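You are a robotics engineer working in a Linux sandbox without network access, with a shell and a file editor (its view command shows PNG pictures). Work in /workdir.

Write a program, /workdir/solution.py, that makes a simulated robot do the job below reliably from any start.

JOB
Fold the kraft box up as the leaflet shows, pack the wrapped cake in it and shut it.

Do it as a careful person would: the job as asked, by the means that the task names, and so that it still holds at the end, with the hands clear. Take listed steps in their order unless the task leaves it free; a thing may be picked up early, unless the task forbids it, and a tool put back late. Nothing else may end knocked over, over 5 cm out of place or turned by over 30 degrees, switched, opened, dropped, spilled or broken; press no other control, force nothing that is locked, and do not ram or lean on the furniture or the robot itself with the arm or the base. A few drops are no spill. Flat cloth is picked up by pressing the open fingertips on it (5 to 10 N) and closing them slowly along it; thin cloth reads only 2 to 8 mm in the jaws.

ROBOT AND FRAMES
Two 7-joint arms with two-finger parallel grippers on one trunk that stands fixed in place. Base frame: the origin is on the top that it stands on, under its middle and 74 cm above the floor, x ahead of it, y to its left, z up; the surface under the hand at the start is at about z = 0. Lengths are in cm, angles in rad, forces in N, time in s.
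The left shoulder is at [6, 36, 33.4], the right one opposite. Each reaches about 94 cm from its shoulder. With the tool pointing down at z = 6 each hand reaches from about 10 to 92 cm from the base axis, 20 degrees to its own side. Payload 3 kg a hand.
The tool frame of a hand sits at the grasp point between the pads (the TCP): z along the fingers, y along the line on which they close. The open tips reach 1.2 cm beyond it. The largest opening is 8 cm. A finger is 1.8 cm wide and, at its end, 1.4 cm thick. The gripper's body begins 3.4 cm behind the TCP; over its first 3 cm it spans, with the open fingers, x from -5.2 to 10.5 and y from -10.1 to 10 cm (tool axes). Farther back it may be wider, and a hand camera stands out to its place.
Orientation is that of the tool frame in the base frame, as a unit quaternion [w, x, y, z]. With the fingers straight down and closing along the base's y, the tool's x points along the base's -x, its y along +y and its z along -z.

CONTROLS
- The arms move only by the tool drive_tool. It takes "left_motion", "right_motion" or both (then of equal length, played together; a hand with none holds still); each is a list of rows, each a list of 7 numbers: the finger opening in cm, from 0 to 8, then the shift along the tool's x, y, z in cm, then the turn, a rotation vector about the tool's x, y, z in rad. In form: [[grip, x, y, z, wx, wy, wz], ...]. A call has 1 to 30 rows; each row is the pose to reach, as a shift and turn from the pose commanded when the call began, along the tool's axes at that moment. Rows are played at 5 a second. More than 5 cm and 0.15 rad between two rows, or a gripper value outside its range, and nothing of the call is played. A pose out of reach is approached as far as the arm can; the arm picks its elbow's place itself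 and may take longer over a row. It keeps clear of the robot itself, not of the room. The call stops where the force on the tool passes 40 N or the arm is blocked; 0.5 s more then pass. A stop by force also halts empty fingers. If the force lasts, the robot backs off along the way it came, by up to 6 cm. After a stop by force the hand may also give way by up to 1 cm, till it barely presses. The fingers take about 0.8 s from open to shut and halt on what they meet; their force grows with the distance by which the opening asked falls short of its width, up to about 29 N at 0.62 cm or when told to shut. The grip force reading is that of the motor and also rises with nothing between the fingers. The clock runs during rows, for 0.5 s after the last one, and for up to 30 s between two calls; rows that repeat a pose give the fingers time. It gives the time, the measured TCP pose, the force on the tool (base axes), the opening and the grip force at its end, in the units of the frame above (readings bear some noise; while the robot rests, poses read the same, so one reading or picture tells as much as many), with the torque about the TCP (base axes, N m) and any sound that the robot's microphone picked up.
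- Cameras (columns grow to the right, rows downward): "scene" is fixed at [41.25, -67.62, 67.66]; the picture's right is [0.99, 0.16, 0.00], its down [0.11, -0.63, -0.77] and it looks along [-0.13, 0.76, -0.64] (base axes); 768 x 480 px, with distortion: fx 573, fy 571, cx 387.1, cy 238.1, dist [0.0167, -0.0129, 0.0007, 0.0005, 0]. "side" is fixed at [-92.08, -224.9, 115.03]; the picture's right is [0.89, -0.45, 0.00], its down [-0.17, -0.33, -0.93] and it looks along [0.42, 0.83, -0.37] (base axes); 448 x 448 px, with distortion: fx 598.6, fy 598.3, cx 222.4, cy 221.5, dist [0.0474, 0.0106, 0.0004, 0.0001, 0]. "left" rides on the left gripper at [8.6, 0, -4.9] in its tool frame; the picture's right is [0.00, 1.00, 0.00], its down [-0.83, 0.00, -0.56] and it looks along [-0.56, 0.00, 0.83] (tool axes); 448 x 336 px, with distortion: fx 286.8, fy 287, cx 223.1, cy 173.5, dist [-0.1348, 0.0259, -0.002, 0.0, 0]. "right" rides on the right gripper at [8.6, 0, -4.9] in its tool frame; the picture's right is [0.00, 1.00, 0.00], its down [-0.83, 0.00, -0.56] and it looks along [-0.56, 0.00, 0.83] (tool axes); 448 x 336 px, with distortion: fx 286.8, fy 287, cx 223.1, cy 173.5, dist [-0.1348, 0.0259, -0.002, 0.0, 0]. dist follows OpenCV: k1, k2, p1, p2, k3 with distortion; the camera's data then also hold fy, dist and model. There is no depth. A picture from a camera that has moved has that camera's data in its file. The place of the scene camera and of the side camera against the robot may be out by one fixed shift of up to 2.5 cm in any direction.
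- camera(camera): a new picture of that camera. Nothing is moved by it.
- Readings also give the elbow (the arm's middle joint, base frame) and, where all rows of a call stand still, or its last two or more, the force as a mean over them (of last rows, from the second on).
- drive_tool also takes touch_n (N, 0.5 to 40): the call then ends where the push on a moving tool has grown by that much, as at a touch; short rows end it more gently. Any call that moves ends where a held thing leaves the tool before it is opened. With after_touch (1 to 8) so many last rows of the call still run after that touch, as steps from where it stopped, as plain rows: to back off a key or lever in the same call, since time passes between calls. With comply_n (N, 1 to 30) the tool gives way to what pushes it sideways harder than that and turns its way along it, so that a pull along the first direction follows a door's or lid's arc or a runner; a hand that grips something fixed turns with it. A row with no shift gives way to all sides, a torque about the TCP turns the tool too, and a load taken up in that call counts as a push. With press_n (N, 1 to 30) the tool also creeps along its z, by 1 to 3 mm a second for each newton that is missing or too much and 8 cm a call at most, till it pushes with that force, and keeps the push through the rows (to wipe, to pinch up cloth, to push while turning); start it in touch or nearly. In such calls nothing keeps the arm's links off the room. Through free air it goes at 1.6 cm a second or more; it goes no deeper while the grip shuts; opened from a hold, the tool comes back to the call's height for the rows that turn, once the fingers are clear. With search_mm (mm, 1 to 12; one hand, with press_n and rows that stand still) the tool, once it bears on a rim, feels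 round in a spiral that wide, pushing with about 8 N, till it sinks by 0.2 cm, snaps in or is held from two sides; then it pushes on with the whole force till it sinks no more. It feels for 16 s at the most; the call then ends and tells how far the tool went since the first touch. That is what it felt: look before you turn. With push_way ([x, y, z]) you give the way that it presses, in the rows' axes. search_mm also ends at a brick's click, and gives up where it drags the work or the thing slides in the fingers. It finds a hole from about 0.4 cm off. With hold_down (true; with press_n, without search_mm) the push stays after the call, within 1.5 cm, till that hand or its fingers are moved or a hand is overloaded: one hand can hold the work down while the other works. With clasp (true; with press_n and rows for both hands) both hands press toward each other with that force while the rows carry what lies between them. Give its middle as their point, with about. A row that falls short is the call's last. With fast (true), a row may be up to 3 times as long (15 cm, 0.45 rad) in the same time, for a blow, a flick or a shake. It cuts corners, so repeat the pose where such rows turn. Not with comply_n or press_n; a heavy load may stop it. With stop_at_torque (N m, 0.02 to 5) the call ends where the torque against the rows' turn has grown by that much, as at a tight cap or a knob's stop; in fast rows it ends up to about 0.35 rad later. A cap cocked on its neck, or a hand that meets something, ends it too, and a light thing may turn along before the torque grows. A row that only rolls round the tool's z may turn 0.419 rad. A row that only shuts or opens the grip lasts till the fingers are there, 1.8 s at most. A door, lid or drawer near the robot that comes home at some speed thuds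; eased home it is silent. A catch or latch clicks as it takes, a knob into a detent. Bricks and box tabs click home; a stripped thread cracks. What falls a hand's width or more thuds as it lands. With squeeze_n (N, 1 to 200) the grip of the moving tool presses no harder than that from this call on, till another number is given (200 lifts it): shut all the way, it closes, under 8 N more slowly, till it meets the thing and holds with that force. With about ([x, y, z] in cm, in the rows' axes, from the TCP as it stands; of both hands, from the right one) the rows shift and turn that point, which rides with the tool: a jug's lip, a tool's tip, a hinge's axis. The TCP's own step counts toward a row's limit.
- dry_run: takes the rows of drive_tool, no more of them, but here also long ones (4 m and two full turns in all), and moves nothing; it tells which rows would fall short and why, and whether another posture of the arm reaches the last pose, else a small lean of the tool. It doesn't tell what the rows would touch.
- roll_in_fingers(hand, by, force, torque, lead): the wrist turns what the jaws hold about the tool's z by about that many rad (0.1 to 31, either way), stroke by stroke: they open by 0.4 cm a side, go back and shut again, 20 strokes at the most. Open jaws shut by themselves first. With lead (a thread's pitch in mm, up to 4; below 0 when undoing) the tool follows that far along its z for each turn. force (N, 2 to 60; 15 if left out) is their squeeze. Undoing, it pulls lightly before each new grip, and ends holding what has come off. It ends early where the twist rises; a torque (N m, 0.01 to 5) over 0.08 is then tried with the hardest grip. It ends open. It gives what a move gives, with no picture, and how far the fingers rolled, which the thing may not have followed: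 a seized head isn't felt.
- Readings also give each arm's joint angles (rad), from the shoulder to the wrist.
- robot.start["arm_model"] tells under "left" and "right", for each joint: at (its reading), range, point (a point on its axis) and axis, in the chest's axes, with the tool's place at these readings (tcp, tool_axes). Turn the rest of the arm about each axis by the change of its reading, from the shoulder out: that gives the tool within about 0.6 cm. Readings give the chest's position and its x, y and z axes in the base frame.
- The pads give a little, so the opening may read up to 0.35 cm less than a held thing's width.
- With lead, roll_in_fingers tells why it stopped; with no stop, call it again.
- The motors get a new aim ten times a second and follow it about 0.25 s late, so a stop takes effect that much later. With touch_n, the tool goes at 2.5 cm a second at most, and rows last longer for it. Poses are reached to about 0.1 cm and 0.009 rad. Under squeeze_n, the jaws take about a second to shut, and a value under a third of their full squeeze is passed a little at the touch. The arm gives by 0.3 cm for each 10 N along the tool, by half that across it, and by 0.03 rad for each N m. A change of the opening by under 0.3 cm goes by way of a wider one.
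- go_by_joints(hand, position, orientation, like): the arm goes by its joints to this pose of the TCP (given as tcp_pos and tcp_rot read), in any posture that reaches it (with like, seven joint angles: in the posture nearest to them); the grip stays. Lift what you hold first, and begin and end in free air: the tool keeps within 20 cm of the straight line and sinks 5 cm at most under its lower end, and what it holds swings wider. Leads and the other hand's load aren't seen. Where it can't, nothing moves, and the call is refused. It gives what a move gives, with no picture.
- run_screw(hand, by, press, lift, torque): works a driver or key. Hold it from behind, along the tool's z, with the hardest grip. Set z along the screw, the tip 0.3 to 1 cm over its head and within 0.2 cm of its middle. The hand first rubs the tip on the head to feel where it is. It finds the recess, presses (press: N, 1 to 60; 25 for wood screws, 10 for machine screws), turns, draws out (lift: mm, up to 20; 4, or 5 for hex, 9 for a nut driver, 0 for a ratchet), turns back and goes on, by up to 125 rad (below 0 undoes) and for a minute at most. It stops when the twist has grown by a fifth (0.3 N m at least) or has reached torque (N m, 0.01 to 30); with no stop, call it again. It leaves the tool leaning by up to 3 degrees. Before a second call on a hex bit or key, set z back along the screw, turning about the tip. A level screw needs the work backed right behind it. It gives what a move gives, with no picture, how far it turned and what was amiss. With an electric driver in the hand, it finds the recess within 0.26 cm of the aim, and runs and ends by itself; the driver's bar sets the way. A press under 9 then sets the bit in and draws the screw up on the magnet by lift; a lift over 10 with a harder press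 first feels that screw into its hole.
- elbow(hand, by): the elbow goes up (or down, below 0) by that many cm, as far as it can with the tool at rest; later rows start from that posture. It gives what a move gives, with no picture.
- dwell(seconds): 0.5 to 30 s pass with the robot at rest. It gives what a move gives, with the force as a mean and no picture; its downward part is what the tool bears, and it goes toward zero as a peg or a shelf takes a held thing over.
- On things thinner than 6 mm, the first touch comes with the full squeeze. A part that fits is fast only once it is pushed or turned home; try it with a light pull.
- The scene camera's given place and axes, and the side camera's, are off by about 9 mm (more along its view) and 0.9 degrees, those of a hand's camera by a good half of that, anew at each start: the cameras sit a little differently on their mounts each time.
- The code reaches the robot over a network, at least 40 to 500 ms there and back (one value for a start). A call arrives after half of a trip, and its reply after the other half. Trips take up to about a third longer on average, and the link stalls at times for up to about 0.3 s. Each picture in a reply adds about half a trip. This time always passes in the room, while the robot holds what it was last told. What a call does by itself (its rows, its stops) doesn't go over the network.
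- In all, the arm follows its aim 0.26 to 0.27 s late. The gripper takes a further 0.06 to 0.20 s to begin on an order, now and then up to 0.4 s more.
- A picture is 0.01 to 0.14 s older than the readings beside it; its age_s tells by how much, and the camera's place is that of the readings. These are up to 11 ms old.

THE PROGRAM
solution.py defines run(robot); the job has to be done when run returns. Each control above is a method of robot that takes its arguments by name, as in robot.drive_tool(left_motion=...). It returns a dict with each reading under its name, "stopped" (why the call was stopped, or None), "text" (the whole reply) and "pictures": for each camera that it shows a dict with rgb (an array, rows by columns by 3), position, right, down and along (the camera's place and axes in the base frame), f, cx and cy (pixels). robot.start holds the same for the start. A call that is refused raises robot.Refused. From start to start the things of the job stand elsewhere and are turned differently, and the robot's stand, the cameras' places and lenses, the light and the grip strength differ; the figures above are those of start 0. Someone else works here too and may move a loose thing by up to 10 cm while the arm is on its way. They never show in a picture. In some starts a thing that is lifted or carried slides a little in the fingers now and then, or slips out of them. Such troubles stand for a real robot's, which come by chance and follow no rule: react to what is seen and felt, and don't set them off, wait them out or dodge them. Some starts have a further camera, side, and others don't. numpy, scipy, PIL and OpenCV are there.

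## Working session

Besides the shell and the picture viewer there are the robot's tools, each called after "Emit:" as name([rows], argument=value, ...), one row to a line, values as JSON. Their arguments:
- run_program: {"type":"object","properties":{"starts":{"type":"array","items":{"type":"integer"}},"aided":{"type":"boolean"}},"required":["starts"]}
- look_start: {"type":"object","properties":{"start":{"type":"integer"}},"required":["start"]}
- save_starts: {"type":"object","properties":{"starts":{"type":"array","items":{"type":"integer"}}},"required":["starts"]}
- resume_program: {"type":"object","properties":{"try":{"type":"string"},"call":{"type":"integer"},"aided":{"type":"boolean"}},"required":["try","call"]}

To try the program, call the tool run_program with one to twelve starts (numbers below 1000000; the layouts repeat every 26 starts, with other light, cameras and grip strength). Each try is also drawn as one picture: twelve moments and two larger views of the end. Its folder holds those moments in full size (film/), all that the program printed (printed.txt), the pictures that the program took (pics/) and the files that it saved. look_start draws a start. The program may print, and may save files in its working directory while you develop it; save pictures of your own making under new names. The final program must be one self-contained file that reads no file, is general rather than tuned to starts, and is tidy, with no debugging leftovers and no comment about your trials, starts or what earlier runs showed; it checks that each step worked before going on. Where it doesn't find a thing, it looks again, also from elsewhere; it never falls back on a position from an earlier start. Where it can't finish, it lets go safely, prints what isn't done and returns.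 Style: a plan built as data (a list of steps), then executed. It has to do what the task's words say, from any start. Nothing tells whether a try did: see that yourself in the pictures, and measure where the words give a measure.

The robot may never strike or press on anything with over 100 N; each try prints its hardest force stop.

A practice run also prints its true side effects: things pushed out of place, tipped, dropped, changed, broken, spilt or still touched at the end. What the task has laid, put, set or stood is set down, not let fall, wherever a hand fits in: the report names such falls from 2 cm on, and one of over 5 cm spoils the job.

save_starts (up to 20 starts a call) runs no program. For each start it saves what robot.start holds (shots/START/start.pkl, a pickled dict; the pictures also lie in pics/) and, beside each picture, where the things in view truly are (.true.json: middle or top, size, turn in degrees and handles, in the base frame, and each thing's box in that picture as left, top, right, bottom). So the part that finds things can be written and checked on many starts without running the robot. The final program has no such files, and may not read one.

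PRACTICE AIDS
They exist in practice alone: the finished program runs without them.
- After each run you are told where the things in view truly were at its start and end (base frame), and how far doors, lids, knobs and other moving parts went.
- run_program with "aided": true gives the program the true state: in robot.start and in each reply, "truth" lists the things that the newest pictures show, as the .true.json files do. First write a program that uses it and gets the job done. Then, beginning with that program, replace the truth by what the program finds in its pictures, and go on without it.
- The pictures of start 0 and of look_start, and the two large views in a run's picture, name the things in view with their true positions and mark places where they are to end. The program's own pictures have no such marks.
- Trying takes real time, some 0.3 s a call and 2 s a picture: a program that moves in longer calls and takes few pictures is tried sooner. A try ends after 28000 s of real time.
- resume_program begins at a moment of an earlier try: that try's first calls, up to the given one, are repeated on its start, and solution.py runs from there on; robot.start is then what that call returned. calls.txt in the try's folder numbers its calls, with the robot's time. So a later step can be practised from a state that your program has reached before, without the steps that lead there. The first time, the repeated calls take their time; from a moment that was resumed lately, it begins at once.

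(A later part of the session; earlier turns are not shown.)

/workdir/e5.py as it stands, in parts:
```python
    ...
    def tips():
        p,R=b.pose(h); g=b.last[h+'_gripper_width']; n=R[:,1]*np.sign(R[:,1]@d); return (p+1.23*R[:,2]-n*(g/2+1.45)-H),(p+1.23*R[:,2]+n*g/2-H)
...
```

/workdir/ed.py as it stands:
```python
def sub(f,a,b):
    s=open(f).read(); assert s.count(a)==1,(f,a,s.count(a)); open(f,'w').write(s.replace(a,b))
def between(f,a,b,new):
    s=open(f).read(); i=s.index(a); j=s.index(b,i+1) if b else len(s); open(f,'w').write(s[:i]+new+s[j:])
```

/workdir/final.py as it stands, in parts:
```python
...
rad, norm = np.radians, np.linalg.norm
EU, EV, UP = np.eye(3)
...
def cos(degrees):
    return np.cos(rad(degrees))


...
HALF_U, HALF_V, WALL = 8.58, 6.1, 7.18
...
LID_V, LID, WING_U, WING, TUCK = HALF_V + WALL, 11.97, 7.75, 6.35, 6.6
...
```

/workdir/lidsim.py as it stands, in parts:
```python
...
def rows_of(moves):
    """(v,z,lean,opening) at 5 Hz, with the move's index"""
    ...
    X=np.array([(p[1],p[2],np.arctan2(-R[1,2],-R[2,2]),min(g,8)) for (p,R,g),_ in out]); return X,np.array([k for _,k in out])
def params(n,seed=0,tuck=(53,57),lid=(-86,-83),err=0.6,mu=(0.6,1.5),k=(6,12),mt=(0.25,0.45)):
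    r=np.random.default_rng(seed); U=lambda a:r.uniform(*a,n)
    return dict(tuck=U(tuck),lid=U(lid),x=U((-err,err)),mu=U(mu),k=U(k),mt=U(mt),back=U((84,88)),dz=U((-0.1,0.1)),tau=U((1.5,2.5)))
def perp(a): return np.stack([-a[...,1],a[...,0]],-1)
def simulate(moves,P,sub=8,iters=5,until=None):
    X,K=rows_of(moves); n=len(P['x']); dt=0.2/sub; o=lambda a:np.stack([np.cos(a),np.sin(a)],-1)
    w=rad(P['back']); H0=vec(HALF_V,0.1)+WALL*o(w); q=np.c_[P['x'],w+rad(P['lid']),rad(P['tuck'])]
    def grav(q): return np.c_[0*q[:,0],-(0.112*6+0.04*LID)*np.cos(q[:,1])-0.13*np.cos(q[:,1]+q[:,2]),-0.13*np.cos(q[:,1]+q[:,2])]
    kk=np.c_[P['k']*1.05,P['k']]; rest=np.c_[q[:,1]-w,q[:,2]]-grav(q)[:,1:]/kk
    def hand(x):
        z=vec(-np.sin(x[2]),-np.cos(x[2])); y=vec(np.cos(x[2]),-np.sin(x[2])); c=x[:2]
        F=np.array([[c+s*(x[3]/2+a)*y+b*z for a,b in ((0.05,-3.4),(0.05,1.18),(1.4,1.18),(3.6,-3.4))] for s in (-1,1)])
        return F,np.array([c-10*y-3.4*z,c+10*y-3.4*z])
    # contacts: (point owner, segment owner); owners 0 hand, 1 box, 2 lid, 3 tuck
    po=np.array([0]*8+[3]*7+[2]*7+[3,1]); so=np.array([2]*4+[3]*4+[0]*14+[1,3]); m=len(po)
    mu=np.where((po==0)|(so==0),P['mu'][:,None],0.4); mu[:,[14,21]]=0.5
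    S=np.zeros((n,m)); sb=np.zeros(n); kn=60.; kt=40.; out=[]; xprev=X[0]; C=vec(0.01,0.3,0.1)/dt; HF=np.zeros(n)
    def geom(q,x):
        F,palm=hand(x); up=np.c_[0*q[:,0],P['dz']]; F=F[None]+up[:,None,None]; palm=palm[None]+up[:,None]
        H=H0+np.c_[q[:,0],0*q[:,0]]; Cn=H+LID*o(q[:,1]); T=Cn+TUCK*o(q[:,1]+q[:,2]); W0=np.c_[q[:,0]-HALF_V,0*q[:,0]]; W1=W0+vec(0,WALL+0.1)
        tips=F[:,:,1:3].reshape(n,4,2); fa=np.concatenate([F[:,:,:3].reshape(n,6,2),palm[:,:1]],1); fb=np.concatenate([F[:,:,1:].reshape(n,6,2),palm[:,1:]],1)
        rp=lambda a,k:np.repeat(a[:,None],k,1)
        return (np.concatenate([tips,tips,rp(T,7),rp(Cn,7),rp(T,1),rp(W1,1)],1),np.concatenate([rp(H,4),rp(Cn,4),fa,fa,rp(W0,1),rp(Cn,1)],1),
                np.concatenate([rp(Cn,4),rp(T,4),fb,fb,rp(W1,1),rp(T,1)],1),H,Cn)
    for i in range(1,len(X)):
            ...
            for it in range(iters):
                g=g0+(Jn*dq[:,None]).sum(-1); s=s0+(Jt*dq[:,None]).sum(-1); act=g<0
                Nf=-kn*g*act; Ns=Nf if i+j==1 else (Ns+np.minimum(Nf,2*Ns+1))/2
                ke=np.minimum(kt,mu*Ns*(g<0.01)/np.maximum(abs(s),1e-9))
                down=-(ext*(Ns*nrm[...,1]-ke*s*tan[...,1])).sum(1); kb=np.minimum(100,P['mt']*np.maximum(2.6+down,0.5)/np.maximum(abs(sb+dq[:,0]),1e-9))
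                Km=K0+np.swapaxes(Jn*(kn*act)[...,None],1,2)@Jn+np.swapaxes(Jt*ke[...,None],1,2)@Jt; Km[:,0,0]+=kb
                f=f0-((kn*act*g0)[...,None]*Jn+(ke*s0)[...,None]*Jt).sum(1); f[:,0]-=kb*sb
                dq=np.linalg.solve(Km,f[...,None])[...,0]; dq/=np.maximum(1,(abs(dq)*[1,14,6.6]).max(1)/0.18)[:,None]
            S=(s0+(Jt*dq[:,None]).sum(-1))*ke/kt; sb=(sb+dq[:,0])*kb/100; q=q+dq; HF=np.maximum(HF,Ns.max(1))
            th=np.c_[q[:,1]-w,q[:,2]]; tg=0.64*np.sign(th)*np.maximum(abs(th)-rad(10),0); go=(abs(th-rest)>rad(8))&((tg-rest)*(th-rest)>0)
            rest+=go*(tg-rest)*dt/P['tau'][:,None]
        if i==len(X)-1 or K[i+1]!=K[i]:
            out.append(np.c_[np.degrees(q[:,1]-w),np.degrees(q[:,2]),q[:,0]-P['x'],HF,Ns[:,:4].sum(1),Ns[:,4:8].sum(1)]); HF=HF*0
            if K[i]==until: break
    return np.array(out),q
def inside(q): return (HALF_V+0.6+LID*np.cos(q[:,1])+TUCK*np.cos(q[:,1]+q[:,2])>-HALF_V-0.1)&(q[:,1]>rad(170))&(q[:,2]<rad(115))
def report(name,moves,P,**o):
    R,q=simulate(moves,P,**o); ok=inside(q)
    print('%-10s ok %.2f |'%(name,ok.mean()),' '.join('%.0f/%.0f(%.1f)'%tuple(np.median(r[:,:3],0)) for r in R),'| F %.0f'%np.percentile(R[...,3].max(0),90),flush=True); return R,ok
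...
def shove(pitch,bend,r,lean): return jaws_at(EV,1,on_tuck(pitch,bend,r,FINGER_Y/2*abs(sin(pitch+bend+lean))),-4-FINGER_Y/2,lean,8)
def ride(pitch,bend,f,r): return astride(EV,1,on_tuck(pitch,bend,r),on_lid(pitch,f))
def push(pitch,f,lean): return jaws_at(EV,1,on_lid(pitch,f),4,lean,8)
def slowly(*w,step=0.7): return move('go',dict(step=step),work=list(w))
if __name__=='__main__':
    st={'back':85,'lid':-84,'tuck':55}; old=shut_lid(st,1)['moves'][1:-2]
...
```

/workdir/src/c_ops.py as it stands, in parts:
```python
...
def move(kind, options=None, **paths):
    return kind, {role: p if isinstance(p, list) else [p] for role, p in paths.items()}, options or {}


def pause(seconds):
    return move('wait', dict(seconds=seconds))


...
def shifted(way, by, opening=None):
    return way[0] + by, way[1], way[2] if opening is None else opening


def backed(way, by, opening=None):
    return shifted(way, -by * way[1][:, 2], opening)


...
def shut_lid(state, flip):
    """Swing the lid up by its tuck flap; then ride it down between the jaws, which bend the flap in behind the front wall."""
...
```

```bash
cd /workdir && python3 - <<'E'
from ed import *
sub('lidsim.py',"tau=U((1.5,2.5)))","tau=U((1.5,2.5)),ratio=U(ratio))")
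sub('lidsim.py',"mt=(0.25,0.45)):","mt=(0.25,0.45),ratio=(1.05,2)):")
sub('lidsim.py',"P['k']*1.05","P['k']*P['ratio']")
E
cat > q73.py <<'E'
from lidsim import *
st={'back':85,'lid':-84,'tuck':55}; old=shut_lid(st,1)['moves'][1:-2]
for name,o in dict(a=dict(ratio=(1.05,1.1),mu=(0.4,0.5)),b=dict(ratio=(1.05,1.1),mu=(0.9,1)),c=dict(ratio=(1.7,1.8),mu=(0.4,0.5)),d=dict(ratio=(1.7,1.8),mu=(0.9,1)),e=dict(ratio=(2.5,2.6),mu=(0.9,1)),
   f=dict(ratio=(1.05,1.1),mu=(0.9,1),k=(4,5)),g=dict(ratio=(1.7,1.8),mu=(0.9,1),k=(4,5)),h=dict(ratio=(1.7,1.8),mu=(1.5,2),k=(4,5))).items():
    P=params(60,**o); P['x']=P['x']*0.6-0.3; report(name,old,P)
E
python3 q73.py
```

```text
a          ok 0.28 | 22/63(-0.0) 50/99(1.0) 51/96(1.3) 68/90(1.7) 72/83(1.8) 87/57(1.8) 97/38(1.6) | F 13
b          ok 0.12 | 23/61(-0.0) 51/97(1.2) 52/94(1.4) 68/88(1.7) 72/79(2.1) 87/57(1.8) 94/37(1.1) | F 13
c          ok 0.27 | 19/69(-0.0) 44/111(0.0) 44/111(0.0) 60/111(0.0) 67/110(0.1) 85/93(-0.2) 91/79(-0.2) | F 13
d          ok 0.07 | 21/65(-0.0) 47/109(0.0) 47/109(0.0) 65/104(0.6) 69/100(0.7) 85/92(-1.2) 78/78(-1.8) | F 14
e          ok 0.02 | 18/70(-0.0) 44/112(0.0) 44/112(0.0) 61/111(0.0) 67/104(0.5) 84/94(-1.4) 75/99(-2.0) | F 14
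f          ok 0.50 | 22/62(-0.0) 48/112(0.0) 48/112(0.0) 65/112(0.0) 67/111(0.0) 85/93(-0.3) 98/76(-0.5) | F 13
g          ok 0.30 | 21/66(-0.0) 46/112(0.0) 46/113(0.0) 64/113(0.0) 66/112(0.0) 85/93(-0.6) 92/78(-0.7) | F 13
h          ok 0.05 | 22/63(-0.0) 47/112(0.0) 47/112(0.0) 65/113(0.0) 66/111(0.0) 83/94(-1.5) 79/97(-2.1) | F 13
```

```bash
cd /workdir && python3 - <<'E'
from ed import *
between('lidsim.py',"def inside(q)","def report","def inside(q): return (HALF_V+0.6+LID*np.cos(q[:,1])+TUCK*np.cos(q[:,1]+q[:,2])>-HALF_V-0.1)&(q[:,1]>rad(160))&(q[:,2]<rad(115))\n")
E
cat > q74.py <<'E'
from lidsim import *
def design(rides,down,last,rs=(3.8,4.3,5.6),pushes=((158,6,-6),(165,5.5,0),(172,4,0)),wait=3):
    sw=[shove(p,57+p/10,np.interp(p,[0,70,106],rs),max(25,40-p/3)) for p in range(2,107,13)]
    return [move('go',work=shifted(sw[0],2.5*EV)),slowly(*sw),slowly(*(ride(*k) for k in rides)),pause(wait),slowly(*(ride(*k) for k in down)),slowly(ride(*last)),slowly(*(push(*k) for k in pushes))]
W=dict(ratio=(1.05,2.2),mu=(0.4,1.8),k=(4,12),err=0.8)
OLD=design(((114,70,3.4,5.2),(120,82,4.2,5.3),(125,96,4.6,5.3),(129,109,4.8,5.3)),[(p,109,4.8,5.3) for p in (135,141,146)],(153,107,5.5,4.1))
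if __name__=='__main__':
  P=params(200,**W)
  report('old',OLD,P)
  for name,f,r in (('f3.6 r5.3',(3.6,3.6,3.6,3.6),(5.2,5.3,5.3,5.3)),('f3.6 r4.8',(3.6,3.6,3.6,3.6),(5.2,5.1,4.95,4.8)),('f4 r4.8',(4,4,4,4),(5.2,5.1,4.95,4.8)),('f4-3.3',(4.2,3.9,3.6,3.3),(5.0,5.0,4.9,4.8))):
    rides=list(zip((114,120,125,129),(70,82,96,109),f,r))
    for last in ((153,107,5.5,4.1),(153,107,f[-1],4.1)):
      report(name,design(rides,[(p,109,f[-1],r[-1]) for p in (135,141,146)],last),P)
E
python3 q74.py
```

```text
old        ok 0.77 | 22/64(-0.0) 47/106(0.0) 47/106(0.0) 64/104(0.1) 69/100(0.4) 85/92(-0.7) | F 10
f3.6 r5.3  ok 0.77 | 22/64(-0.0) 47/106(0.0) 47/106(0.0) 64/104(0.1) 69/100(0.5) 86/92(-0.6) | F 9
f3.6 r5.3  ok 0.77 | 22/64(-0.0) 47/106(0.0) 47/106(0.0) 64/104(0.1) 68/102(0.1) 85/92(-0.8) | F 10
f3.6 r4.8  ok 0.82 | 22/64(-0.0) 45/107(0.0) 45/107(0.0) 62/106(0.0) 69/100(0.5) 85/92(-0.8) | F 10
f3.6 r4.8  ok 0.83 | 22/64(-0.0) 45/107(0.0) 45/107(0.0) 62/106(0.0) 68/103(0.0) 85/92(-1.1) | F 8
f4 r4.8    ok 0.84 | 22/64(-0.0) 45/107(0.0) 45/107(0.0) 62/106(0.0) 69/100(0.5) 85/92(-0.8) | F 10
f4 r4.8    ok 0.84 | 22/64(-0.0) 45/107(0.0) 45/107(0.0) 62/106(0.0) 68/104(0.0) 85/92(-1.1) | F 8
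f4-3.3     ok 0.81 | 22/64(-0.0) 45/109(0.0) 45/109(0.0) 62/107(0.0) 69/100(0.5) 86/92(-0.8) | F 9
f4-3.3     ok 0.81 | 22/64(-0.0) 45/109(0.0) 45/109(0.0) 62/107(0.0) 67/105(0.0) 85/92(-1.0) | F 8
```

```bash
cd /workdir && cat > q75.py <<'E'
from q74 import *
P=params(200,**W); R,ok=report('old',OLD,P)
print(np.c_[R[0,:,:2],R[1],R[3,:,:3],P['mu'],P['k'],P['ratio'],P['mt'],P['x']][~ok][:14].round(1))
for name,rides,f,r in (
  ('A1',((110,60,3.4,5.2),(112,50,3.0,5.6),(116,70,3.0,5.4),(122,90,3.0,5.1),(129,109,3.0,4.8)),3.0,4.8),
  ('A2',((110,60,3.4,5.2),(112,50,3.0,5.6),(116,70,3.0,5.2),(122,90,3.0,4.7),(129,109,3.0,4.2)),3.0,4.2),
  ('B1',((114,70,3.8,4.8),(120,82,3.8,4.6),(125,96,3.8,4.4),(129,109,3.8,4.2)),3.8,4.2),
  ('B2',((114,70,4,4.6),(120,82,4,4.3),(125,96,4,4.0),(129,109,4,3.7)),4,3.7),
  ('C1',((108,70,4,4.8),(108,82,4,4.6),(108,96,4,4.4),(110,112,4,4.2)),4,4.2),
  ('C2',((108,60,3.4,5.2),(108,50,3.0,5.6),(108,70,3,5.3),(108,90,3,4.9),(110,112,3,4.5)),3,4.5),
  ):
    for d in (0,0.4):
      report(name,design(rides,[(p,109,f,r-d*k/2) for k,p in enumerate((135,141,146))],(153,107,f,min(r-d,4.1))),P)
E
python3 q75.py
```

```text
old        ok 0.77 | 22/64(-0.0) 47/106(0.0) 47/106(0.0) 64/104(0.1) 69/100(0.4) 85/92(-0.7) | F 10
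[[ 21.5  64.8  53.4  86.1   2.2   1.8   0.    1.3  69.4  79.6   2.6   0.4  10.9   1.1   0.3  -0.5]
 [ 22.5  62.7  52.5  99.3   1.4   2.3   0.    1.8  69.9  89.3   2.1   1.3   9.5   1.5   0.3  -0.8]
 [ 20.3  63.7  48.8 103.1   1.    1.7   0.    1.3  66.4  94.1   1.6   0.6   7.    1.1   0.3  -0.4]
 [ 23.6  64.3  54.7  89.5   1.9   1.6   0.    1.2  71.   82.3   2.3   0.4   8.6   1.1   0.3  -0.5]
 [ 21.2  61.5  47.6  96.8   0.9   1.5   0.    1.2  64.7  88.3   1.5   0.9   7.8   1.4   0.3   0.3]
 [ 21.4  65.   48.1 104.5   0.6   2.2   0.    1.9  65.9  95.    1.3   0.8  10.6   1.5   0.4  -0.1]
 [ 26.   60.3  50.9 100.    0.5   2.1   0.    1.8  68.3  91.2   1.1   1.7  11.2   1.3   0.4   0.2]
 [ 22.4  59.8  51.9  89.1   1.7   1.9   0.    1.5  68.2  82.2   2.    1.4  10.2   1.3   0.3   0. ]
 [ 26.2  59.9  51.   97.1   0.6   1.8   0.1   1.6  67.8  90.4   1.    1.5  10.1   1.1   0.3   0.3]
 [ 25.8  60.8  51.4 101.2   0.5   2.3   0.    2.   69.   91.5   1.2   1.5  11.3   1.3   0.4  -0. ]
 [ 19.9  64.1  48.4  99.2   1.1   2.1   0.    1.7  65.8  89.4   1.8   0.7  10.    1.3   0.3  -0. ]
 [ 22.9  65.   51.9  97.2   1.3   2.1   0.    1.7  69.2  87.7   1.9   0.9  10.8   1.3   0.3  -0.6]
 [ 21.7  62.7  48.7  96.9   1.    1.9   0.    1.5  65.7  88.9   1.5   1.6  10.1   1.4   0.3   0.3]
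 [ 19.4  66.3  50.1  99.7   1.5   2.1   0.    1.7  67.6  89.6   2.1   0.8   9.    1.9   0.3  -0.5]]
A1         ok 1.00 | 22/64(-0.0) 42/113(-0.0) 42/113(-0.0) 59/112(0.0) 66/110(0.0) 85/93(-1.4) | F 8
A1         ok 1.00 | 22/64(-0.0) 42/113(-0.0) 42/113(-0.0) 59/112(0.0) 66/110(0.0) 85/93(-1.4) | F 8
A2         ok 0.99 | 22/64(-0.0) 42/113(-0.0) 42/113(-0.0) 59/112(0.0) 66/110(0.0) 85/93(-1.4) | F 8
A2         ok 0.99 | 22/64(-0.0) 42/113(-0.0) 42/113(-0.0) 59/112(0.0) 66/110(0.0) 85/93(-1.4) | F 8
B1         ok 0.94 | 22/64(-0.0) 43/109(0.0) 43/109(0.0) 60/108(0.0) 67/106(0.0) 85/93(-1.4) | F 8
B1         ok 0.94 | 22/64(-0.0) 43/109(0.0) 43/109(0.0) 60/108(0.0) 67/106(0.0) 85/93(-1.5) | F 9
B2         ok 0.98 | 22/64(-0.0) 43/110(-0.0) 43/110(0.0) 60/110(0.0) 67/108(0.0) 85/93(-1.5) | F 9
B2         ok 0.93 | 22/64(-0.0) 43/110(-0.0) 43/110(0.0) 60/110(0.0) 67/108(0.0) 84/94(-1.5) | F 12
C1         ok 0.10 | 22/64(-0.0) 23/101(-0.0) 24/101(-0.0) 60/99(0.0) 67/96(0.0) 79/53(-1.6) | F 15
C1         ok 0.10 | 22/64(-0.0) 23/101(-0.0) 24/101(-0.0) 60/97(-0.0) 67/94(0.0) 80/39(-1.6) | F 15
C2         ok 1.00 | 22/64(-0.0) 23/114(-0.0) 23/114(-0.0) 59/112(-0.0) 66/110(-0.0) 85/93(-1.5) | F 8
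C2         ok 0.99 | 22/64(-0.0) 23/114(-0.0) 23/114(-0.0) 59/112(-0.1) 66/110(-0.0) 85/93(-1.5) | F 8
```

```bash
cd /workdir && cat > q76.py <<'E'
from q74 import *
A1=((110,60,3.4,5.2),(112,50,3.0,5.6),(116,70,3.0,5.4),(122,90,3.0,5.1),(129,109,3.0,4.8))
def swing(rs,b0=57,db=0.1,step=0.7,lean=lambda p:max(25,40-p/3),p0=2):
    sw=[shove(p,b0+p*db,np.interp(p,[0,70,106],rs),lean(p)) for p in range(p0,107,13)]
    return [move('go',work=shifted(sw[0],2.5*EV)),slowly(*sw,step=step)]
def rest_(rides=A1,f=3,r=4.8,d=0.4,last=4.1):
    return design(rides,[(p,109,f,r-d*k/2) for k,p in enumerate((135,141,146))],(153,107,f,last))[2:]
if __name__=='__main__':
  P=params(200,ratio=(1.5,3.2),mu=(0.4,1.5),k=(4,10),err=0.8,tuck=(54,64))
  for rs in ((3.8,4.3,5.6),(3.6,3.8,4.6),(3,3.3,4.6),(2.5,3,5),(4.3,4.8,5.6)):
    for step in (0.7,0.35):
      R,ok=report('%s %s'%(rs,step),swing(rs,step=step)+rest_(),P); up=R[0,:,0]>0
      print('      up %.2f'%up.mean(),*['%s %.2f'%(k,np.corrcoef(P[k],ok)[0,1]) for k in P if ok.std()])
E
python3 q76.py
```

```text
(3.8, 4.3, 5.6) 0.7 ok 0.83 | 17/74(-0.0) 40/114(-0.2) 40/114(-0.2) 58/114(-0.2) 65/112(-0.2) 83/93(-1.6) | F 13
      up 0.99 tuck -0.26 lid 0.10 x -0.35 mu 0.26 k 0.13 mt 0.01 back 0.10 dz 0.04 tau -0.08 ratio -0.39
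(3.8, 4.3, 5.6) 0.35 ok 0.93 | 18/71(-0.0) 41/113(-0.0) 41/113(-0.0) 59/113(-0.0) 66/111(-0.0) 84/94(-1.6) | F 12
      up 0.99 tuck -0.27 lid 0.04 x -0.25 mu 0.22 k 0.09 mt 0.07 back 0.05 dz -0.06 tau -0.04 ratio -0.29
(3.6, 3.8, 4.6) 0.7 ok 1.00 | 17/74(-0.0) 40/115(-0.2) 40/115(-0.2) 58/115(-0.2) 66/113(-0.1) 84/94(-1.8) | F 12
      up 1.00
(3.6, 3.8, 4.6) 0.35 ok 0.99 | 19/71(-0.0) 41/114(-0.0) 41/114(-0.0) 59/114(-0.0) 66/112(-0.0) 84/94(-1.7) | F 12
      up 0.99 tuck -0.09 lid 0.10 x 0.10 mu 0.06 k -0.05 mt 0.02 back -0.04 dz -0.10 tau 0.04 ratio -0.12
(3, 3.3, 4.6) 0.7 ok 1.00 | 18/72(-0.0) 40/114(-0.1) 40/114(-0.1) 58/115(-0.1) 66/113(-0.1) 84/94(-1.7) | F 12
      up 1.00
(3, 3.3, 4.6) 0.35 ok 1.00 | 19/70(-0.0) 41/114(-0.0) 41/114(-0.0) 59/114(-0.0) 66/112(-0.0) 84/94(-1.7) | F 12
      up 1.00
(2.5, 3, 5) 0.7 ok 0.98 | 17/73(-0.0) 40/115(-0.2) 40/115(-0.2) 58/114(-0.1) 66/113(-0.1) 84/94(-1.8) | F 12
      up 1.00 tuck -0.04 lid 0.11 x -0.13 mu 0.11 k -0.14 mt 0.03 back 0.05 dz -0.09 tau -0.14 ratio -0.18
(2.5, 3, 5) 0.35 ok 1.00 | 19/70(-0.0) 41/114(-0.0) 41/114(-0.0) 59/114(-0.0) 66/112(-0.0) 84/94(-1.7) | F 12
      up 1.00
(4.3, 4.8, 5.6) 0.7 ok 0.81 | 17/74(-0.0) 40/114(-0.2) 40/114(-0.2) 58/114(-0.2) 65/112(-0.1) 83/93(-1.6) | F 13
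      up 0.96 tuck -0.29 lid 0.08 x -0.28 mu 0.30 k 0.14 mt 0.00 back 0.11 dz 0.01 tau -0.06 ratio -0.40
(4.3, 4.8, 5.6) 0.35 ok 0.86 | 18/71(-0.0) 41/112(-0.1) 41/112(-0.0) 59/112(-0.0) 66/110(-0.0) 84/93(-1.6) | F 12
      up 0.93 tuck -0.36 lid 0.11 x -0.04 mu 0.30 k 0.13 mt -0.02 back 0.00 dz -0.05 tau -0.01 ratio -0.30
```

```bash
cd /workdir && cat > q77.py <<'E'
from q76 import *
def full(pitch0,tuck,pushes=((158,6,-6),(165,5.5,0),(172,4,0)),last=(153,107,3,4.1),f=3,b=109):
    def way(p,*k): return ride(max(p,pitch0),*k)
    rides=[way(112,min(50,tuck-5),f,5.4),way(116,70,f,5.3),way(122,90,f,5.0),way(129,b,f,4.7)]
    if pitch0<100:
        sw=[shove(p,57+p/10,np.interp(p,[0,70,106],[3.4,3.6,4.6]),max(25,40-p/3)) for p in range(2,107,13) if p>pitch0-20]
        first=shifted(sw[0],2.5*EV); rides=[ride(110,60,3.4,5.0)]+rides
    else: sw=[]; first=backed(rides[0],1)
    return [move('go',work=backed(first,7)),move('go',work=first),*([slowly(*sw,step=0.5)] if sw else []),slowly(*rides),pause(3),
        slowly(*(way(p,b,f,r) for p,r in ((135,4.6),(141,4.5),(146,4.4)))),slowly(ride(*last)),slowly(*(push(*k) for k in pushes))]
WW=dict(ratio=(1.0,3),mu=(0.3,1.8),k=(4,14),err=1.0,mt=(0.2,0.5))
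def corr(P,ok): 
    if ok.std(): print('      ',*['%s %.2f'%(k,np.corrcoef(P[k],ok)[0,1]) for k in P])
if __name__=='__main__':
  P=params(200,tuck=(52,63),**WW)
  report('OLD',OLD,P)
  for o in ({},dict(pushes=((158,4,-10),(165,4,0),(172,4,0))),dict(pushes=((160,3.5,-15),(166,3.5,-5),(172,3.5,0))),dict(last=(153,107,4,4.1)),dict(last=(155,106,3,3.8),pushes=((160,3.5,-15),(166,3.5,-5),(172,3.5,0))),dict(f=3.4),dict(b=112)):
    R,ok=report('new',full(1,55,**o)[1:],P); print('     ',o,'slide',np.percentile(R[-1,:,2],[5,50,95]).round(1),'bend',np.percentile(R[-3,:,1],[2,50,98]).round()); corr(P,ok)
E
python3 q77.py
```

```text
OLD        ok 0.77 | 19/70(-0.0) 46/106(0.0) 46/106(0.0) 63/105(0.0) 69/100(0.4) 85/92(-0.8) | F 12
new        ok 0.97 | 20/68(-0.0) 40/115(-0.1) 40/115(-0.1) 59/114(-0.0) 66/112(-0.0) 85/93(-1.3) | F 11
      {} slide [-2.6 -1.3  0.8] bend [ 98. 114. 123.]
       tuck -0.12 lid -0.05 x -0.14 mu 0.19 k 0.05 mt -0.01 back 0.10 dz 0.03 tau -0.03 ratio 0.10
new        ok 0.97 | 20/68(-0.0) 40/115(-0.1) 40/115(-0.1) 59/114(-0.0) 66/112(-0.0) 86/92(0.0) | F 6
      {'pushes': ((158, 4, -10), (165, 4, 0), (172, 4, 0))} slide [-1.2  0.   1.1] bend [ 98. 114. 123.]
       tuck -0.17 lid -0.05 x -0.11 mu 0.15 k 0.05 mt 0.00 back 0.09 dz 0.05 tau -0.07 ratio 0.07
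new        ok 0.49 | 20/68(-0.0) 40/115(-0.1) 40/115(-0.1) 59/114(-0.0) 66/112(-0.0) 84/90(0.0) | F 14
      {'pushes': ((160, 3.5, -15), (166, 3.5, -5), (172, 3.5, 0))} slide [-0.9  0.   0.7] bend [ 98. 114. 123.]
       tuck -0.13 lid 0.12 x 0.27 mu -0.14 k -0.41 mt 0.02 back 0.12 dz 0.20 tau 0.05 ratio -0.35
new        ok 0.97 | 20/68(-0.0) 40/115(-0.1) 40/115(-0.1) 59/114(-0.0) 68/101(0.4) 85/93(-0.8) | F 12
      {'last': (153, 107, 4, 4.1)} slide [-2.2 -0.8  1.2] bend [ 98. 114. 123.]
       tuck -0.12 lid -0.05 x -0.14 mu 0.19 k 0.05 mt -0.01 back 0.10 dz 0.03 tau -0.03 ratio 0.10
new        ok 0.90 | 20/68(-0.0) 40/115(-0.1) 40/115(-0.1) 59/114(-0.0) 68/111(-0.0) 86/92(0.0) | F 12
      {'last': (155, 106, 3, 3.8), 'pushes': ((160, 3.5, -15), (166, 3.5, -5), (172, 3.5, 0))} slide [-1.1  0.   0.7] bend [ 98. 114. 123.]
       tuck -0.17 lid -0.00 x 0.01 mu 0.10 k -0.23 mt -0.02 back 0.08 dz -0.01 tau -0.09 ratio -0.28
new        ok 0.97 | 20/68(-0.0) 42/111(-0.0) 42/111(-0.0) 59/111(-0.0) 65/114(-0.3) 85/93(-1.4) | F 11
      {'f': 3.4} slide [-2.5 -1.4  0.8] bend [ 99. 111. 120.]
       tuck -0.09 lid -0.08 x -0.16 mu 0.15 k 0.10 mt -0.04 back 0.08 dz 0.03 tau -0.00 ratio 0.07
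new        ok 0.99 | 20/68(-0.0) 40/118(-0.1) 40/118(-0.1) 59/117(-0.1) 66/112(-0.0) 85/93(-1.4) | F 12
      {'b': 112} slide [-2.6 -1.4  1. ] bend [102. 117. 125.]
       tuck -0.09 lid 0.06 x 0.08 mu 0.17 k -0.14 mt 0.14 back 0.07 dz -0.06 tau -0.07 ratio 0.13
```

```bash
cd /workdir && python3 - <<'E'
from ed import *
sub('lidsim.py',"po=np.array([0]*8+[3]*7+[2]*7+[3,1]); so=np.array([2]*4+[3]*4+[0]*14+[1,3])","po=np.array([0]*8+[3]*7+[2]*7+[3,1]+[1]*3+[0]*2); so=np.array([2]*4+[3]*4+[0]*14+[1,3]+[0]*3+[1]*2)")
sub('lidsim.py',"rp(T,1),rp(W1,1)],1),np.concatenate([rp(H,4),rp(Cn,4),fa,fa,rp(W0,1),rp(Cn,1)],1),","rp(T,1),rp(W1,4),tips[:,:2]],1),np.concatenate([rp(H,4),rp(Cn,4),fa,fa,rp(W0,1),rp(Cn,1),fa[:,:3],rp(W0,2)],1),")
sub('lidsim.py',"fb,fb,rp(W1,1),rp(T,1)],1),H,Cn)","fb,fb,rp(W1,1),rp(T,1),fb[:,:3],rp(W1,2)],1),H,Cn)")
sub('lidsim.py',"out.append(np.c_[np.degrees(q[:,1]-w),np.degrees(q[:,2]),q[:,0]-P['x'],HF,Ns[:,:4].sum(1),Ns[:,4:8].sum(1)]); HF=HF*0","out.append(np.c_[np.degrees(q[:,1]-w),np.degrees(q[:,2]),q[:,0]-P['x'],HF,Ns[:,:4].sum(1),Ns[:,4:8].sum(1),WG,HC]); HF=HF*0; WG=WG*0+9; HC=HC*0")
sub('lidsim.py',"HF=np.maximum(HF,Ns.max(1))","HC=np.where(Ns.max(1)>HF,Ns.argmax(1),HC); HF=np.maximum(HF,Ns.max(1)); WG=np.minimum(WG,g[:,24:].min(1))")
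sub('lidsim.py',"HF=np.zeros(n)","HF=np.zeros(n); HC=HF*0; WG=HF+9")
E
cat > q78.py <<'E'
from q77 import *
def full(pitch0,tuck,f=3.6,rs=(5.2,5.1,4.8,4.5),b=111,down=((135,4.4),(141,4.3),(146,4.2)),last=(153,107,3.6,3.9),pushes=((158,4.5,-10),(165,4.5,0),(172,4,0))):
    def way(p,*k): return ride(max(p,pitch0),*k)
    rides=[way(p,bb,f,r) for p,bb,r in zip((112,116,122,129),(min(50,tuck-5),70,90,b),rs)]
    if pitch0<100:
        sw=[shove(p,57+p/10,np.interp(p,[0,70,106],[3.4,3.6,4.6]),max(25,40-p/3)) for p in range(2,107,13) if p>pitch0-20]
        first=shifted(sw[0],2.5*EV); rides=[ride(110,62,f,5.0)]+rides
    else: sw=[]; first=backed(rides[0],1)
    return [move('go',work=backed(first,7)),move('go',work=first),*([slowly(*sw,step=0.5)] if sw else []),slowly(*rides),pause(3),
        slowly(*(way(p,b,f,r) for p,r in down)),slowly(ride(*last)),slowly(*(push(*k) for k in pushes))]
def more(R,ok,P):
    print('      slide',np.percentile(R[-1,:,2],[5,50,95]).round(1),'bend',np.percentile(R[-3,:,1],[2,50,98]).round(),'wall gap',np.percentile(R[-2:,:,6].min(0),[2,50]).round(2),'F',np.percentile(R[:,:,3],95,axis=1).round(),'by',np.bincount(R[-1,:,7].astype(int)).argsort()[::-1][:2]); corr(P,ok)
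def leans(M): return [round(np.degrees(np.arctan2(-w[1][1,2],-w[1][2,2]))) for _,p,_ in M[-5:] for w in p.get('work',[])]
if __name__=='__main__':
  P=params(200,tuck=(52,63),**WW)
  more(*report('OLD',OLD,P),P); print(leans(OLD))
  for o in ({},dict(f=3.2,rs=(5.4,5.3,5,4.7),last=(153,107,3.2,3.9)),dict(f=4,rs=(4.8,4.7,4.5,4.2),down=((135,4.1),(141,4),(146,3.9)),last=(153,107,4,3.7)),dict(pushes=((158,6,-6),(165,5.5,0),(172,4,0))),dict(pushes=((157,4,-5),(165,4,0),(172,4,0))),dict(last=(155,106,3.6,3.6),pushes=((159,4,-5),(165,4,0),(172,4,0)))):
    M=full(1,55,**o)[1:]; R,ok=report('new',M,P); print('     ',o,leans(M)); more(R,ok,P)
E
python3 q78.py
```

```text
OLD        ok 0.77 | 19/70(-0.0) 46/106(0.0) 46/106(0.0) 63/105(0.0) 69/100(0.4) 85/92(-0.8) | F 12
      slide [-1.9 -0.8  1.6] bend [ 79. 105. 117.] wall gap [0.76 0.94] F [ 2.  5.  4.  5.  7. 13.] by [2 3]
       tuck 0.05 lid -0.08 x 0.10 mu -0.12 k -0.14 mt 0.30 back -0.08 dz 0.17 tau -0.06 ratio 0.26
[23, 13, 3, -7, -13, -19, -24, -16, -6, 0, 0]
new        ok 0.99 | 20/68(-0.0) 42/112(-0.0) 42/112(-0.0) 59/113(0.0) 66/108(0.0) 86/92(-0.2) | F 8
      {} [33, 38, 22, 5, -13, -18, -24, -28, -29, -10, 0, 0]
      slide [-0.9 -0.2  0.7] bend [103. 113. 122.] wall gap [0.6  0.73] F [1. 7. 6. 7. 7. 9.] by [ 2 22]
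       tuck -0.09 lid -0.07 x -0.12 mu 0.07 k 0.09 mt -0.03 back 0.04 dz 0.10 tau 0.01 ratio -0.08
new        ok 0.99 | 20/68(-0.0) 42/113(-0.0) 42/113(-0.0) 59/113(0.0) 66/109(0.0) 86/92(-0.2) | F 7
      {'f': 3.2, 'rs': (5.4, 5.3, 5, 4.7), 'last': (153, 107, 3.2, 3.9)} [32, 36, 19, 1, -19, -23, -28, -32, -34, -10, 0, 0]
      slide [-1.  -0.2  1. ] bend [101. 113. 122.] wall gap [0.49 0.61] F [1. 7. 6. 7. 7. 7.] by [ 2 22]
       tuck -0.08 lid -0.02 x -0.03 mu 0.14 k -0.00 mt 0.06 back 0.06 dz 0.01 tau -0.01 ratio 0.01
new        ok 0.98 | 20/68(-0.0) 42/112(-0.0) 42/112(-0.0) 59/112(0.0) 67/108(0.0) 86/92(-0.2) | F 10
      {'f': 4, 'rs': (4.8, 4.7, 4.5, 4.2), 'down': ((135, 4.1), (141, 4), (146, 3.9)), 'last': (153, 107, 4, 3.7)} [35, 41, 26, 10, -6, -11, -16, -20, -24, -10, 0, 0]
      slide [-0.8 -0.2  0.4] bend [102. 112. 122.] wall gap [0.91 1.05] F [ 1.  8.  7.  8.  8. 11.] by [2 3]
       tuck -0.05 lid -0.05 x 0.02 mu 0.08 k 0.06 mt -0.12 back 0.15 dz 0.16 tau -0.04 ratio -0.11
new        ok 0.99 | 20/68(-0.0) 42/112(-0.0) 42/112(-0.0) 59/113(0.0) 66/108(0.0) 85/93(-1.4) | F 10
      {'pushes': ((158, 6, -6), (165, 5.5, 0), (172, 4, 0))} [33, 38, 22, 5, -13, -18, -24, -28, -29, -6, 0, 0]
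      slide [-2.3 -1.4  0.3] bend [103. 113. 122.] wall gap [0.59 0.72] F [ 1.  7.  6.  7.  7. 12.] by [2 1]
       tuck -0.09 lid -0.07 x -0.12 mu 0.07 k 0.09 mt -0.03 back 0.04 dz 0.10 tau 0.01 ratio -0.08
new        ok 0.99 | 20/68(-0.0) 42/112(-0.0) 42/112(-0.0) 59/113(0.0) 66/108(0.0) 86/92(0.0) | F 6
      {'pushes': ((157, 4, -5), (165, 4, 0), (172, 4, 0))} [33, 38, 22, 5, -13, -18, -24, -28, -29, -5, 0, 0]
      slide [-0.5  0.   0.7] bend [103. 113. 122.] wall gap [0.66 0.78] F [1. 7. 6. 7. 7. 6.] by [ 2 22]
       tuck -0.09 lid -0.07 x -0.12 mu 0.07 k 0.09 mt -0.03 back 0.04 dz 0.10 tau 0.01 ratio -0.08
new        ok 0.99 | 20/68(-0.0) 42/112(-0.0) 42/112(-0.0) 59/113(0.0) 68/107(0.0) 86/92(0.0) | F 8
      {'last': (155, 106, 3.6, 3.6), 'pushes': ((159, 4, -5), (165, 4, 0), (172, 4, 0))} [33, 38, 22, 5, -13, -18, -24, -28, -28, -5, 0, 0]
      slide [-0.5  0.   0.7] bend [103. 113. 122.] wall gap [0.59 0.72] F [1. 7. 6. 7. 8. 9.] by [ 2 22]
       tuck -0.09 lid -0.07 x -0.12 mu 0.07 k 0.09 mt -0.03 back 0.04 dz 0.10 tau 0.01 ratio -0.08
```

```bash
cd /workdir && python3 - <<'E'
from ed import *
sub('lidsim.py',"until=None):\n    X,K=rows_of(moves);","until=None,lead=0):\n    X,K=rows_of(moves); X[:,3]=np.interp(np.arange(len(X))+5*lead,np.arange(len(X)),X[:,3]);")
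E
cat > q79.py <<'E'
from q78 import *
def full(pitch0,tuck,f=3.6,rs=(5.2,5.1,4.8,4.5),b=111,last=((153,107,3.6,3.9),(158,103,3.6,3.1)),pushes=((163,3.6,-8),(172,3.3,0)),step=0.3):
    def way(p,*k): return ride(max(p,pitch0),*k)
    rides=[way(p,bb,f,r) for p,bb,r in zip((112,116,122,129),(min(50,tuck-5),70,90,b),rs)]
    if pitch0<100:
        sw=[shove(p,57+p/10,np.interp(p,[0,70,106],[3.4,3.6,4.6]),max(25,40-p/3)) for p in range(2,107,13) if p>pitch0-20]
        first=shifted(sw[0],2.5*EV); rides=[ride(110,62,f,5.0)]+rides
    else: sw=[]; first=backed(rides[0],1)
    return [move('go',work=backed(first,7)),move('go',work=first),*([slowly(*sw,step=0.5)] if sw else []),slowly(*rides,step=0.5),pause(3),
        slowly(*(way(p,b,f,rs[-1]) for p in (135,141,146))),slowly(*(ride(*k) for k in last),step=0.5),slowly(*(push(*k) for k in pushes),step=step)]
if __name__=='__main__':
  P=params(150,tuck=(52,63),**WW)
  for lead in (-0.3,0,0.2):
    report('OLD',OLD,P,lead=lead)
    M=full(1,55)[1:]; R,ok=report('new %s'%lead,M,P,lead=lead); more(R,ok,P)
  print(leans(M),len(rows_of(M)[0]))
  for lid,tuck in ((43,45),(34,64),(22,63),(12,60),(5,58),(-20,58),(-40,57),(-60,85),(65,70)):
    P=params(100,tuck=(tuck-6,tuck+6),lid=(lid-5,lid+5),**WW); R,ok=report('%d/%d'%(lid,tuck),full(86+lid,tuck),P); more(R,ok,P)
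E
python3 q79.py
```

```text
OLD        ok 0.89 | 19/71(-0.0) 45/108(0.0) 45/108(0.0) 62/107(0.0) 69/101(0.3) 85/93(-0.8) | F 9
new -0.3   ok 0.99 | 20/69(-0.0) 40/117(-0.3) 40/117(-0.3) 58/117(-0.3) 71/109(-0.2) 86/93(-0.5) | F 8
      slide [-1.4 -0.5  0. ] bend [100. 117. 127.] wall gap [0.53 0.69] F [1. 6. 6. 6. 8. 8.] by [2 8]
       tuck -0.04 lid -0.03 x -0.19 mu 0.16 k 0.01 mt -0.12 back 0.11 dz 0.00 tau 0.06 ratio 0.04
OLD        ok 0.82 | 19/71(-0.0) 45/108(0.0) 45/108(0.0) 62/107(0.0) 69/101(0.3) 85/93(-0.9) | F 12
new 0      ok 0.98 | 20/69(-0.0) 42/113(-0.0) 42/113(-0.0) 59/113(-0.0) 71/105(-0.0) 86/92(-0.1) | F 8
      slide [-0.9 -0.1  0.2] bend [100. 113. 123.] wall gap [0.58 0.71] F [1. 7. 6. 6. 8. 7.] by [ 2 22]
       tuck 0.04 lid 0.05 x -0.22 mu 0.19 k -0.07 mt -0.14 back 0.15 dz -0.07 tau 0.06 ratio -0.03
OLD        ok 0.79 | 18/72(-0.0) 46/107(0.0) 46/107(0.0) 63/105(0.0) 67/100(0.4) 85/93(-1.2) | F 12
new 0.2    ok 0.97 | 19/69(-0.0) 42/115(-0.2) 42/115(-0.2) 59/115(-0.1) 71/102(-0.0) 86/93(-0.3) | F 8
      slide [-1.2 -0.3  0.3] bend [ 97. 115. 127.] wall gap [0.49 0.64] F [1. 7. 3. 6. 9. 3.] by [2 4]
       tuck -0.01 lid 0.06 x -0.26 mu 0.20 k 0.10 mt 0.03 back 0.05 dz 0.01 tau 0.11 ratio 0.11
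[33, 38, 22, 5, -13, -19, -25, -30, -29, -24, -8, 0] 150
43/45      ok 0.61 | 44/46(0.0) 46/103(0.1) 46/103(0.1) 62/103(0.1) 73/98(0.1) 86/91(-0.0) | F 13
      slide [-0.5 -0.   1.7] bend [ 43. 103. 114.] wall gap [0.6  0.83] F [ 6. 13.  5.  4.  7. 10.] by [2 4]
       tuck -0.01 lid -0.26 x 0.40 mu 0.46 k -0.28 mt 0.08 back -0.10 dz -0.13 tau 0.05 ratio -0.15
34/64      ok 0.88 | 35/65(0.0) 44/109(0.0) 44/109(0.0) 61/108(0.0) 72/101(0.0) 86/92(-0.1) | F 10
      slide [-0.6 -0.1  0.9] bend [ 91. 108. 119.] wall gap [0.59 0.77] F [ 7. 12.  4.  4.  8. 10.] by [2 3]
       tuck 0.10 lid -0.23 x 0.38 mu 0.02 k -0.13 mt 0.23 back -0.05 dz -0.07 tau 0.12 ratio 0.11
22/63      ok 0.99 | 22/64(0.0) 41/112(-0.0) 41/112(-0.0) 58/112(-0.0) 71/103(0.0) 86/92(-0.1) | F 13
      slide [-0.5 -0.1  0.3] bend [102. 112. 121.] wall gap [0.59 0.74] F [20.  6.  5.  6.  9.  8.] by [2 3]
       tuck 0.18 lid 0.17 x 0.05 mu 0.04 k -0.07 mt -0.01 back 0.03 dz 0.02 tau 0.02 ratio -0.05
12/60      ok 1.00 | 13/61(0.0) 21/64(-0.0) 42/112(-0.0) 42/112(-0.0) 59/112(-0.0) 72/103(0.0) 86/92(-0.1) | F 7
      slide [-0.7 -0.1  0.2] bend [103. 112. 123.] wall gap [0.59 0.73] F [0. 3. 7. 6. 7. 8. 8.] by [2 4]
5/58       ok 1.00 | 6/59(0.0) 21/64(-0.0) 42/112(-0.0) 42/112(-0.0) 59/112(-0.0) 72/103(-0.0) 86/92(-0.2) | F 7
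      slide [-0.8 -0.2  0.2] bend [103. 112. 123.] wall gap [0.59 0.73] F [0. 4. 6. 6. 7. 8. 8.] by [2 4]
-20/58     ok 1.00 | -19/59(0.0) 20/68(-0.0) 42/112(-0.0) 42/112(-0.0) 59/112(-0.0) 72/104(-0.0) 86/92(-0.2) | F 7
      slide [-0.8 -0.2  0.2] bend [104. 112. 123.] wall gap [0.59 0.73] F [0. 2. 7. 6. 7. 8. 8.] by [2 4]
-40/57     ok 1.00 | -39/58(0.0) 20/68(-0.0) 42/112(-0.0) 42/112(-0.0) 59/112(-0.0) 72/104(-0.0) 86/92(-0.2) | F 7
      slide [-0.9 -0.2  0.2] bend [104. 112. 123.] wall gap [0.59 0.73] F [0. 4. 7. 6. 7. 8. 8.] by [2 4]
-60/85     ok 0.01 | -59/86(0.0) -29/145(-0.0) -30/142(-0.4) -30/142(-0.4) -35/117(-0.4) -35/119(-0.2) -33/140(-0.0) | F 14
      slide [-15.8  -0.    1.7] bend [ 83. 117. 157.] wall gap [0.61 1.01] F [ 0.  4. 14.  2.  2. 14.  6.] by [14  0]
       tuck -0.17 lid -0.17 x 0.06 mu -0.02 k 0.02 mt 0.06 back -0.01 dz 0.00 tau -0.19 ratio -0.08
65/70      ok 0.01 | 66/71(0.0) 68/93(0.4) 68/93(0.4) 68/93(0.4) 74/78(0.4) 86/17(-0.0) | F 14
      slide [-1.2 -0.   2.3] bend [66. 93. 98.] wall gap [0.35 0.59] F [ 0. 14. 10. 10. 12. 12.] by [2 4]
       tuck 0.08 lid -0.14 x -0.16 mu 0.14 k -0.06 mt -0.08 back -0.16 dz -0.07 tau -0.08 ratio -0.17
```

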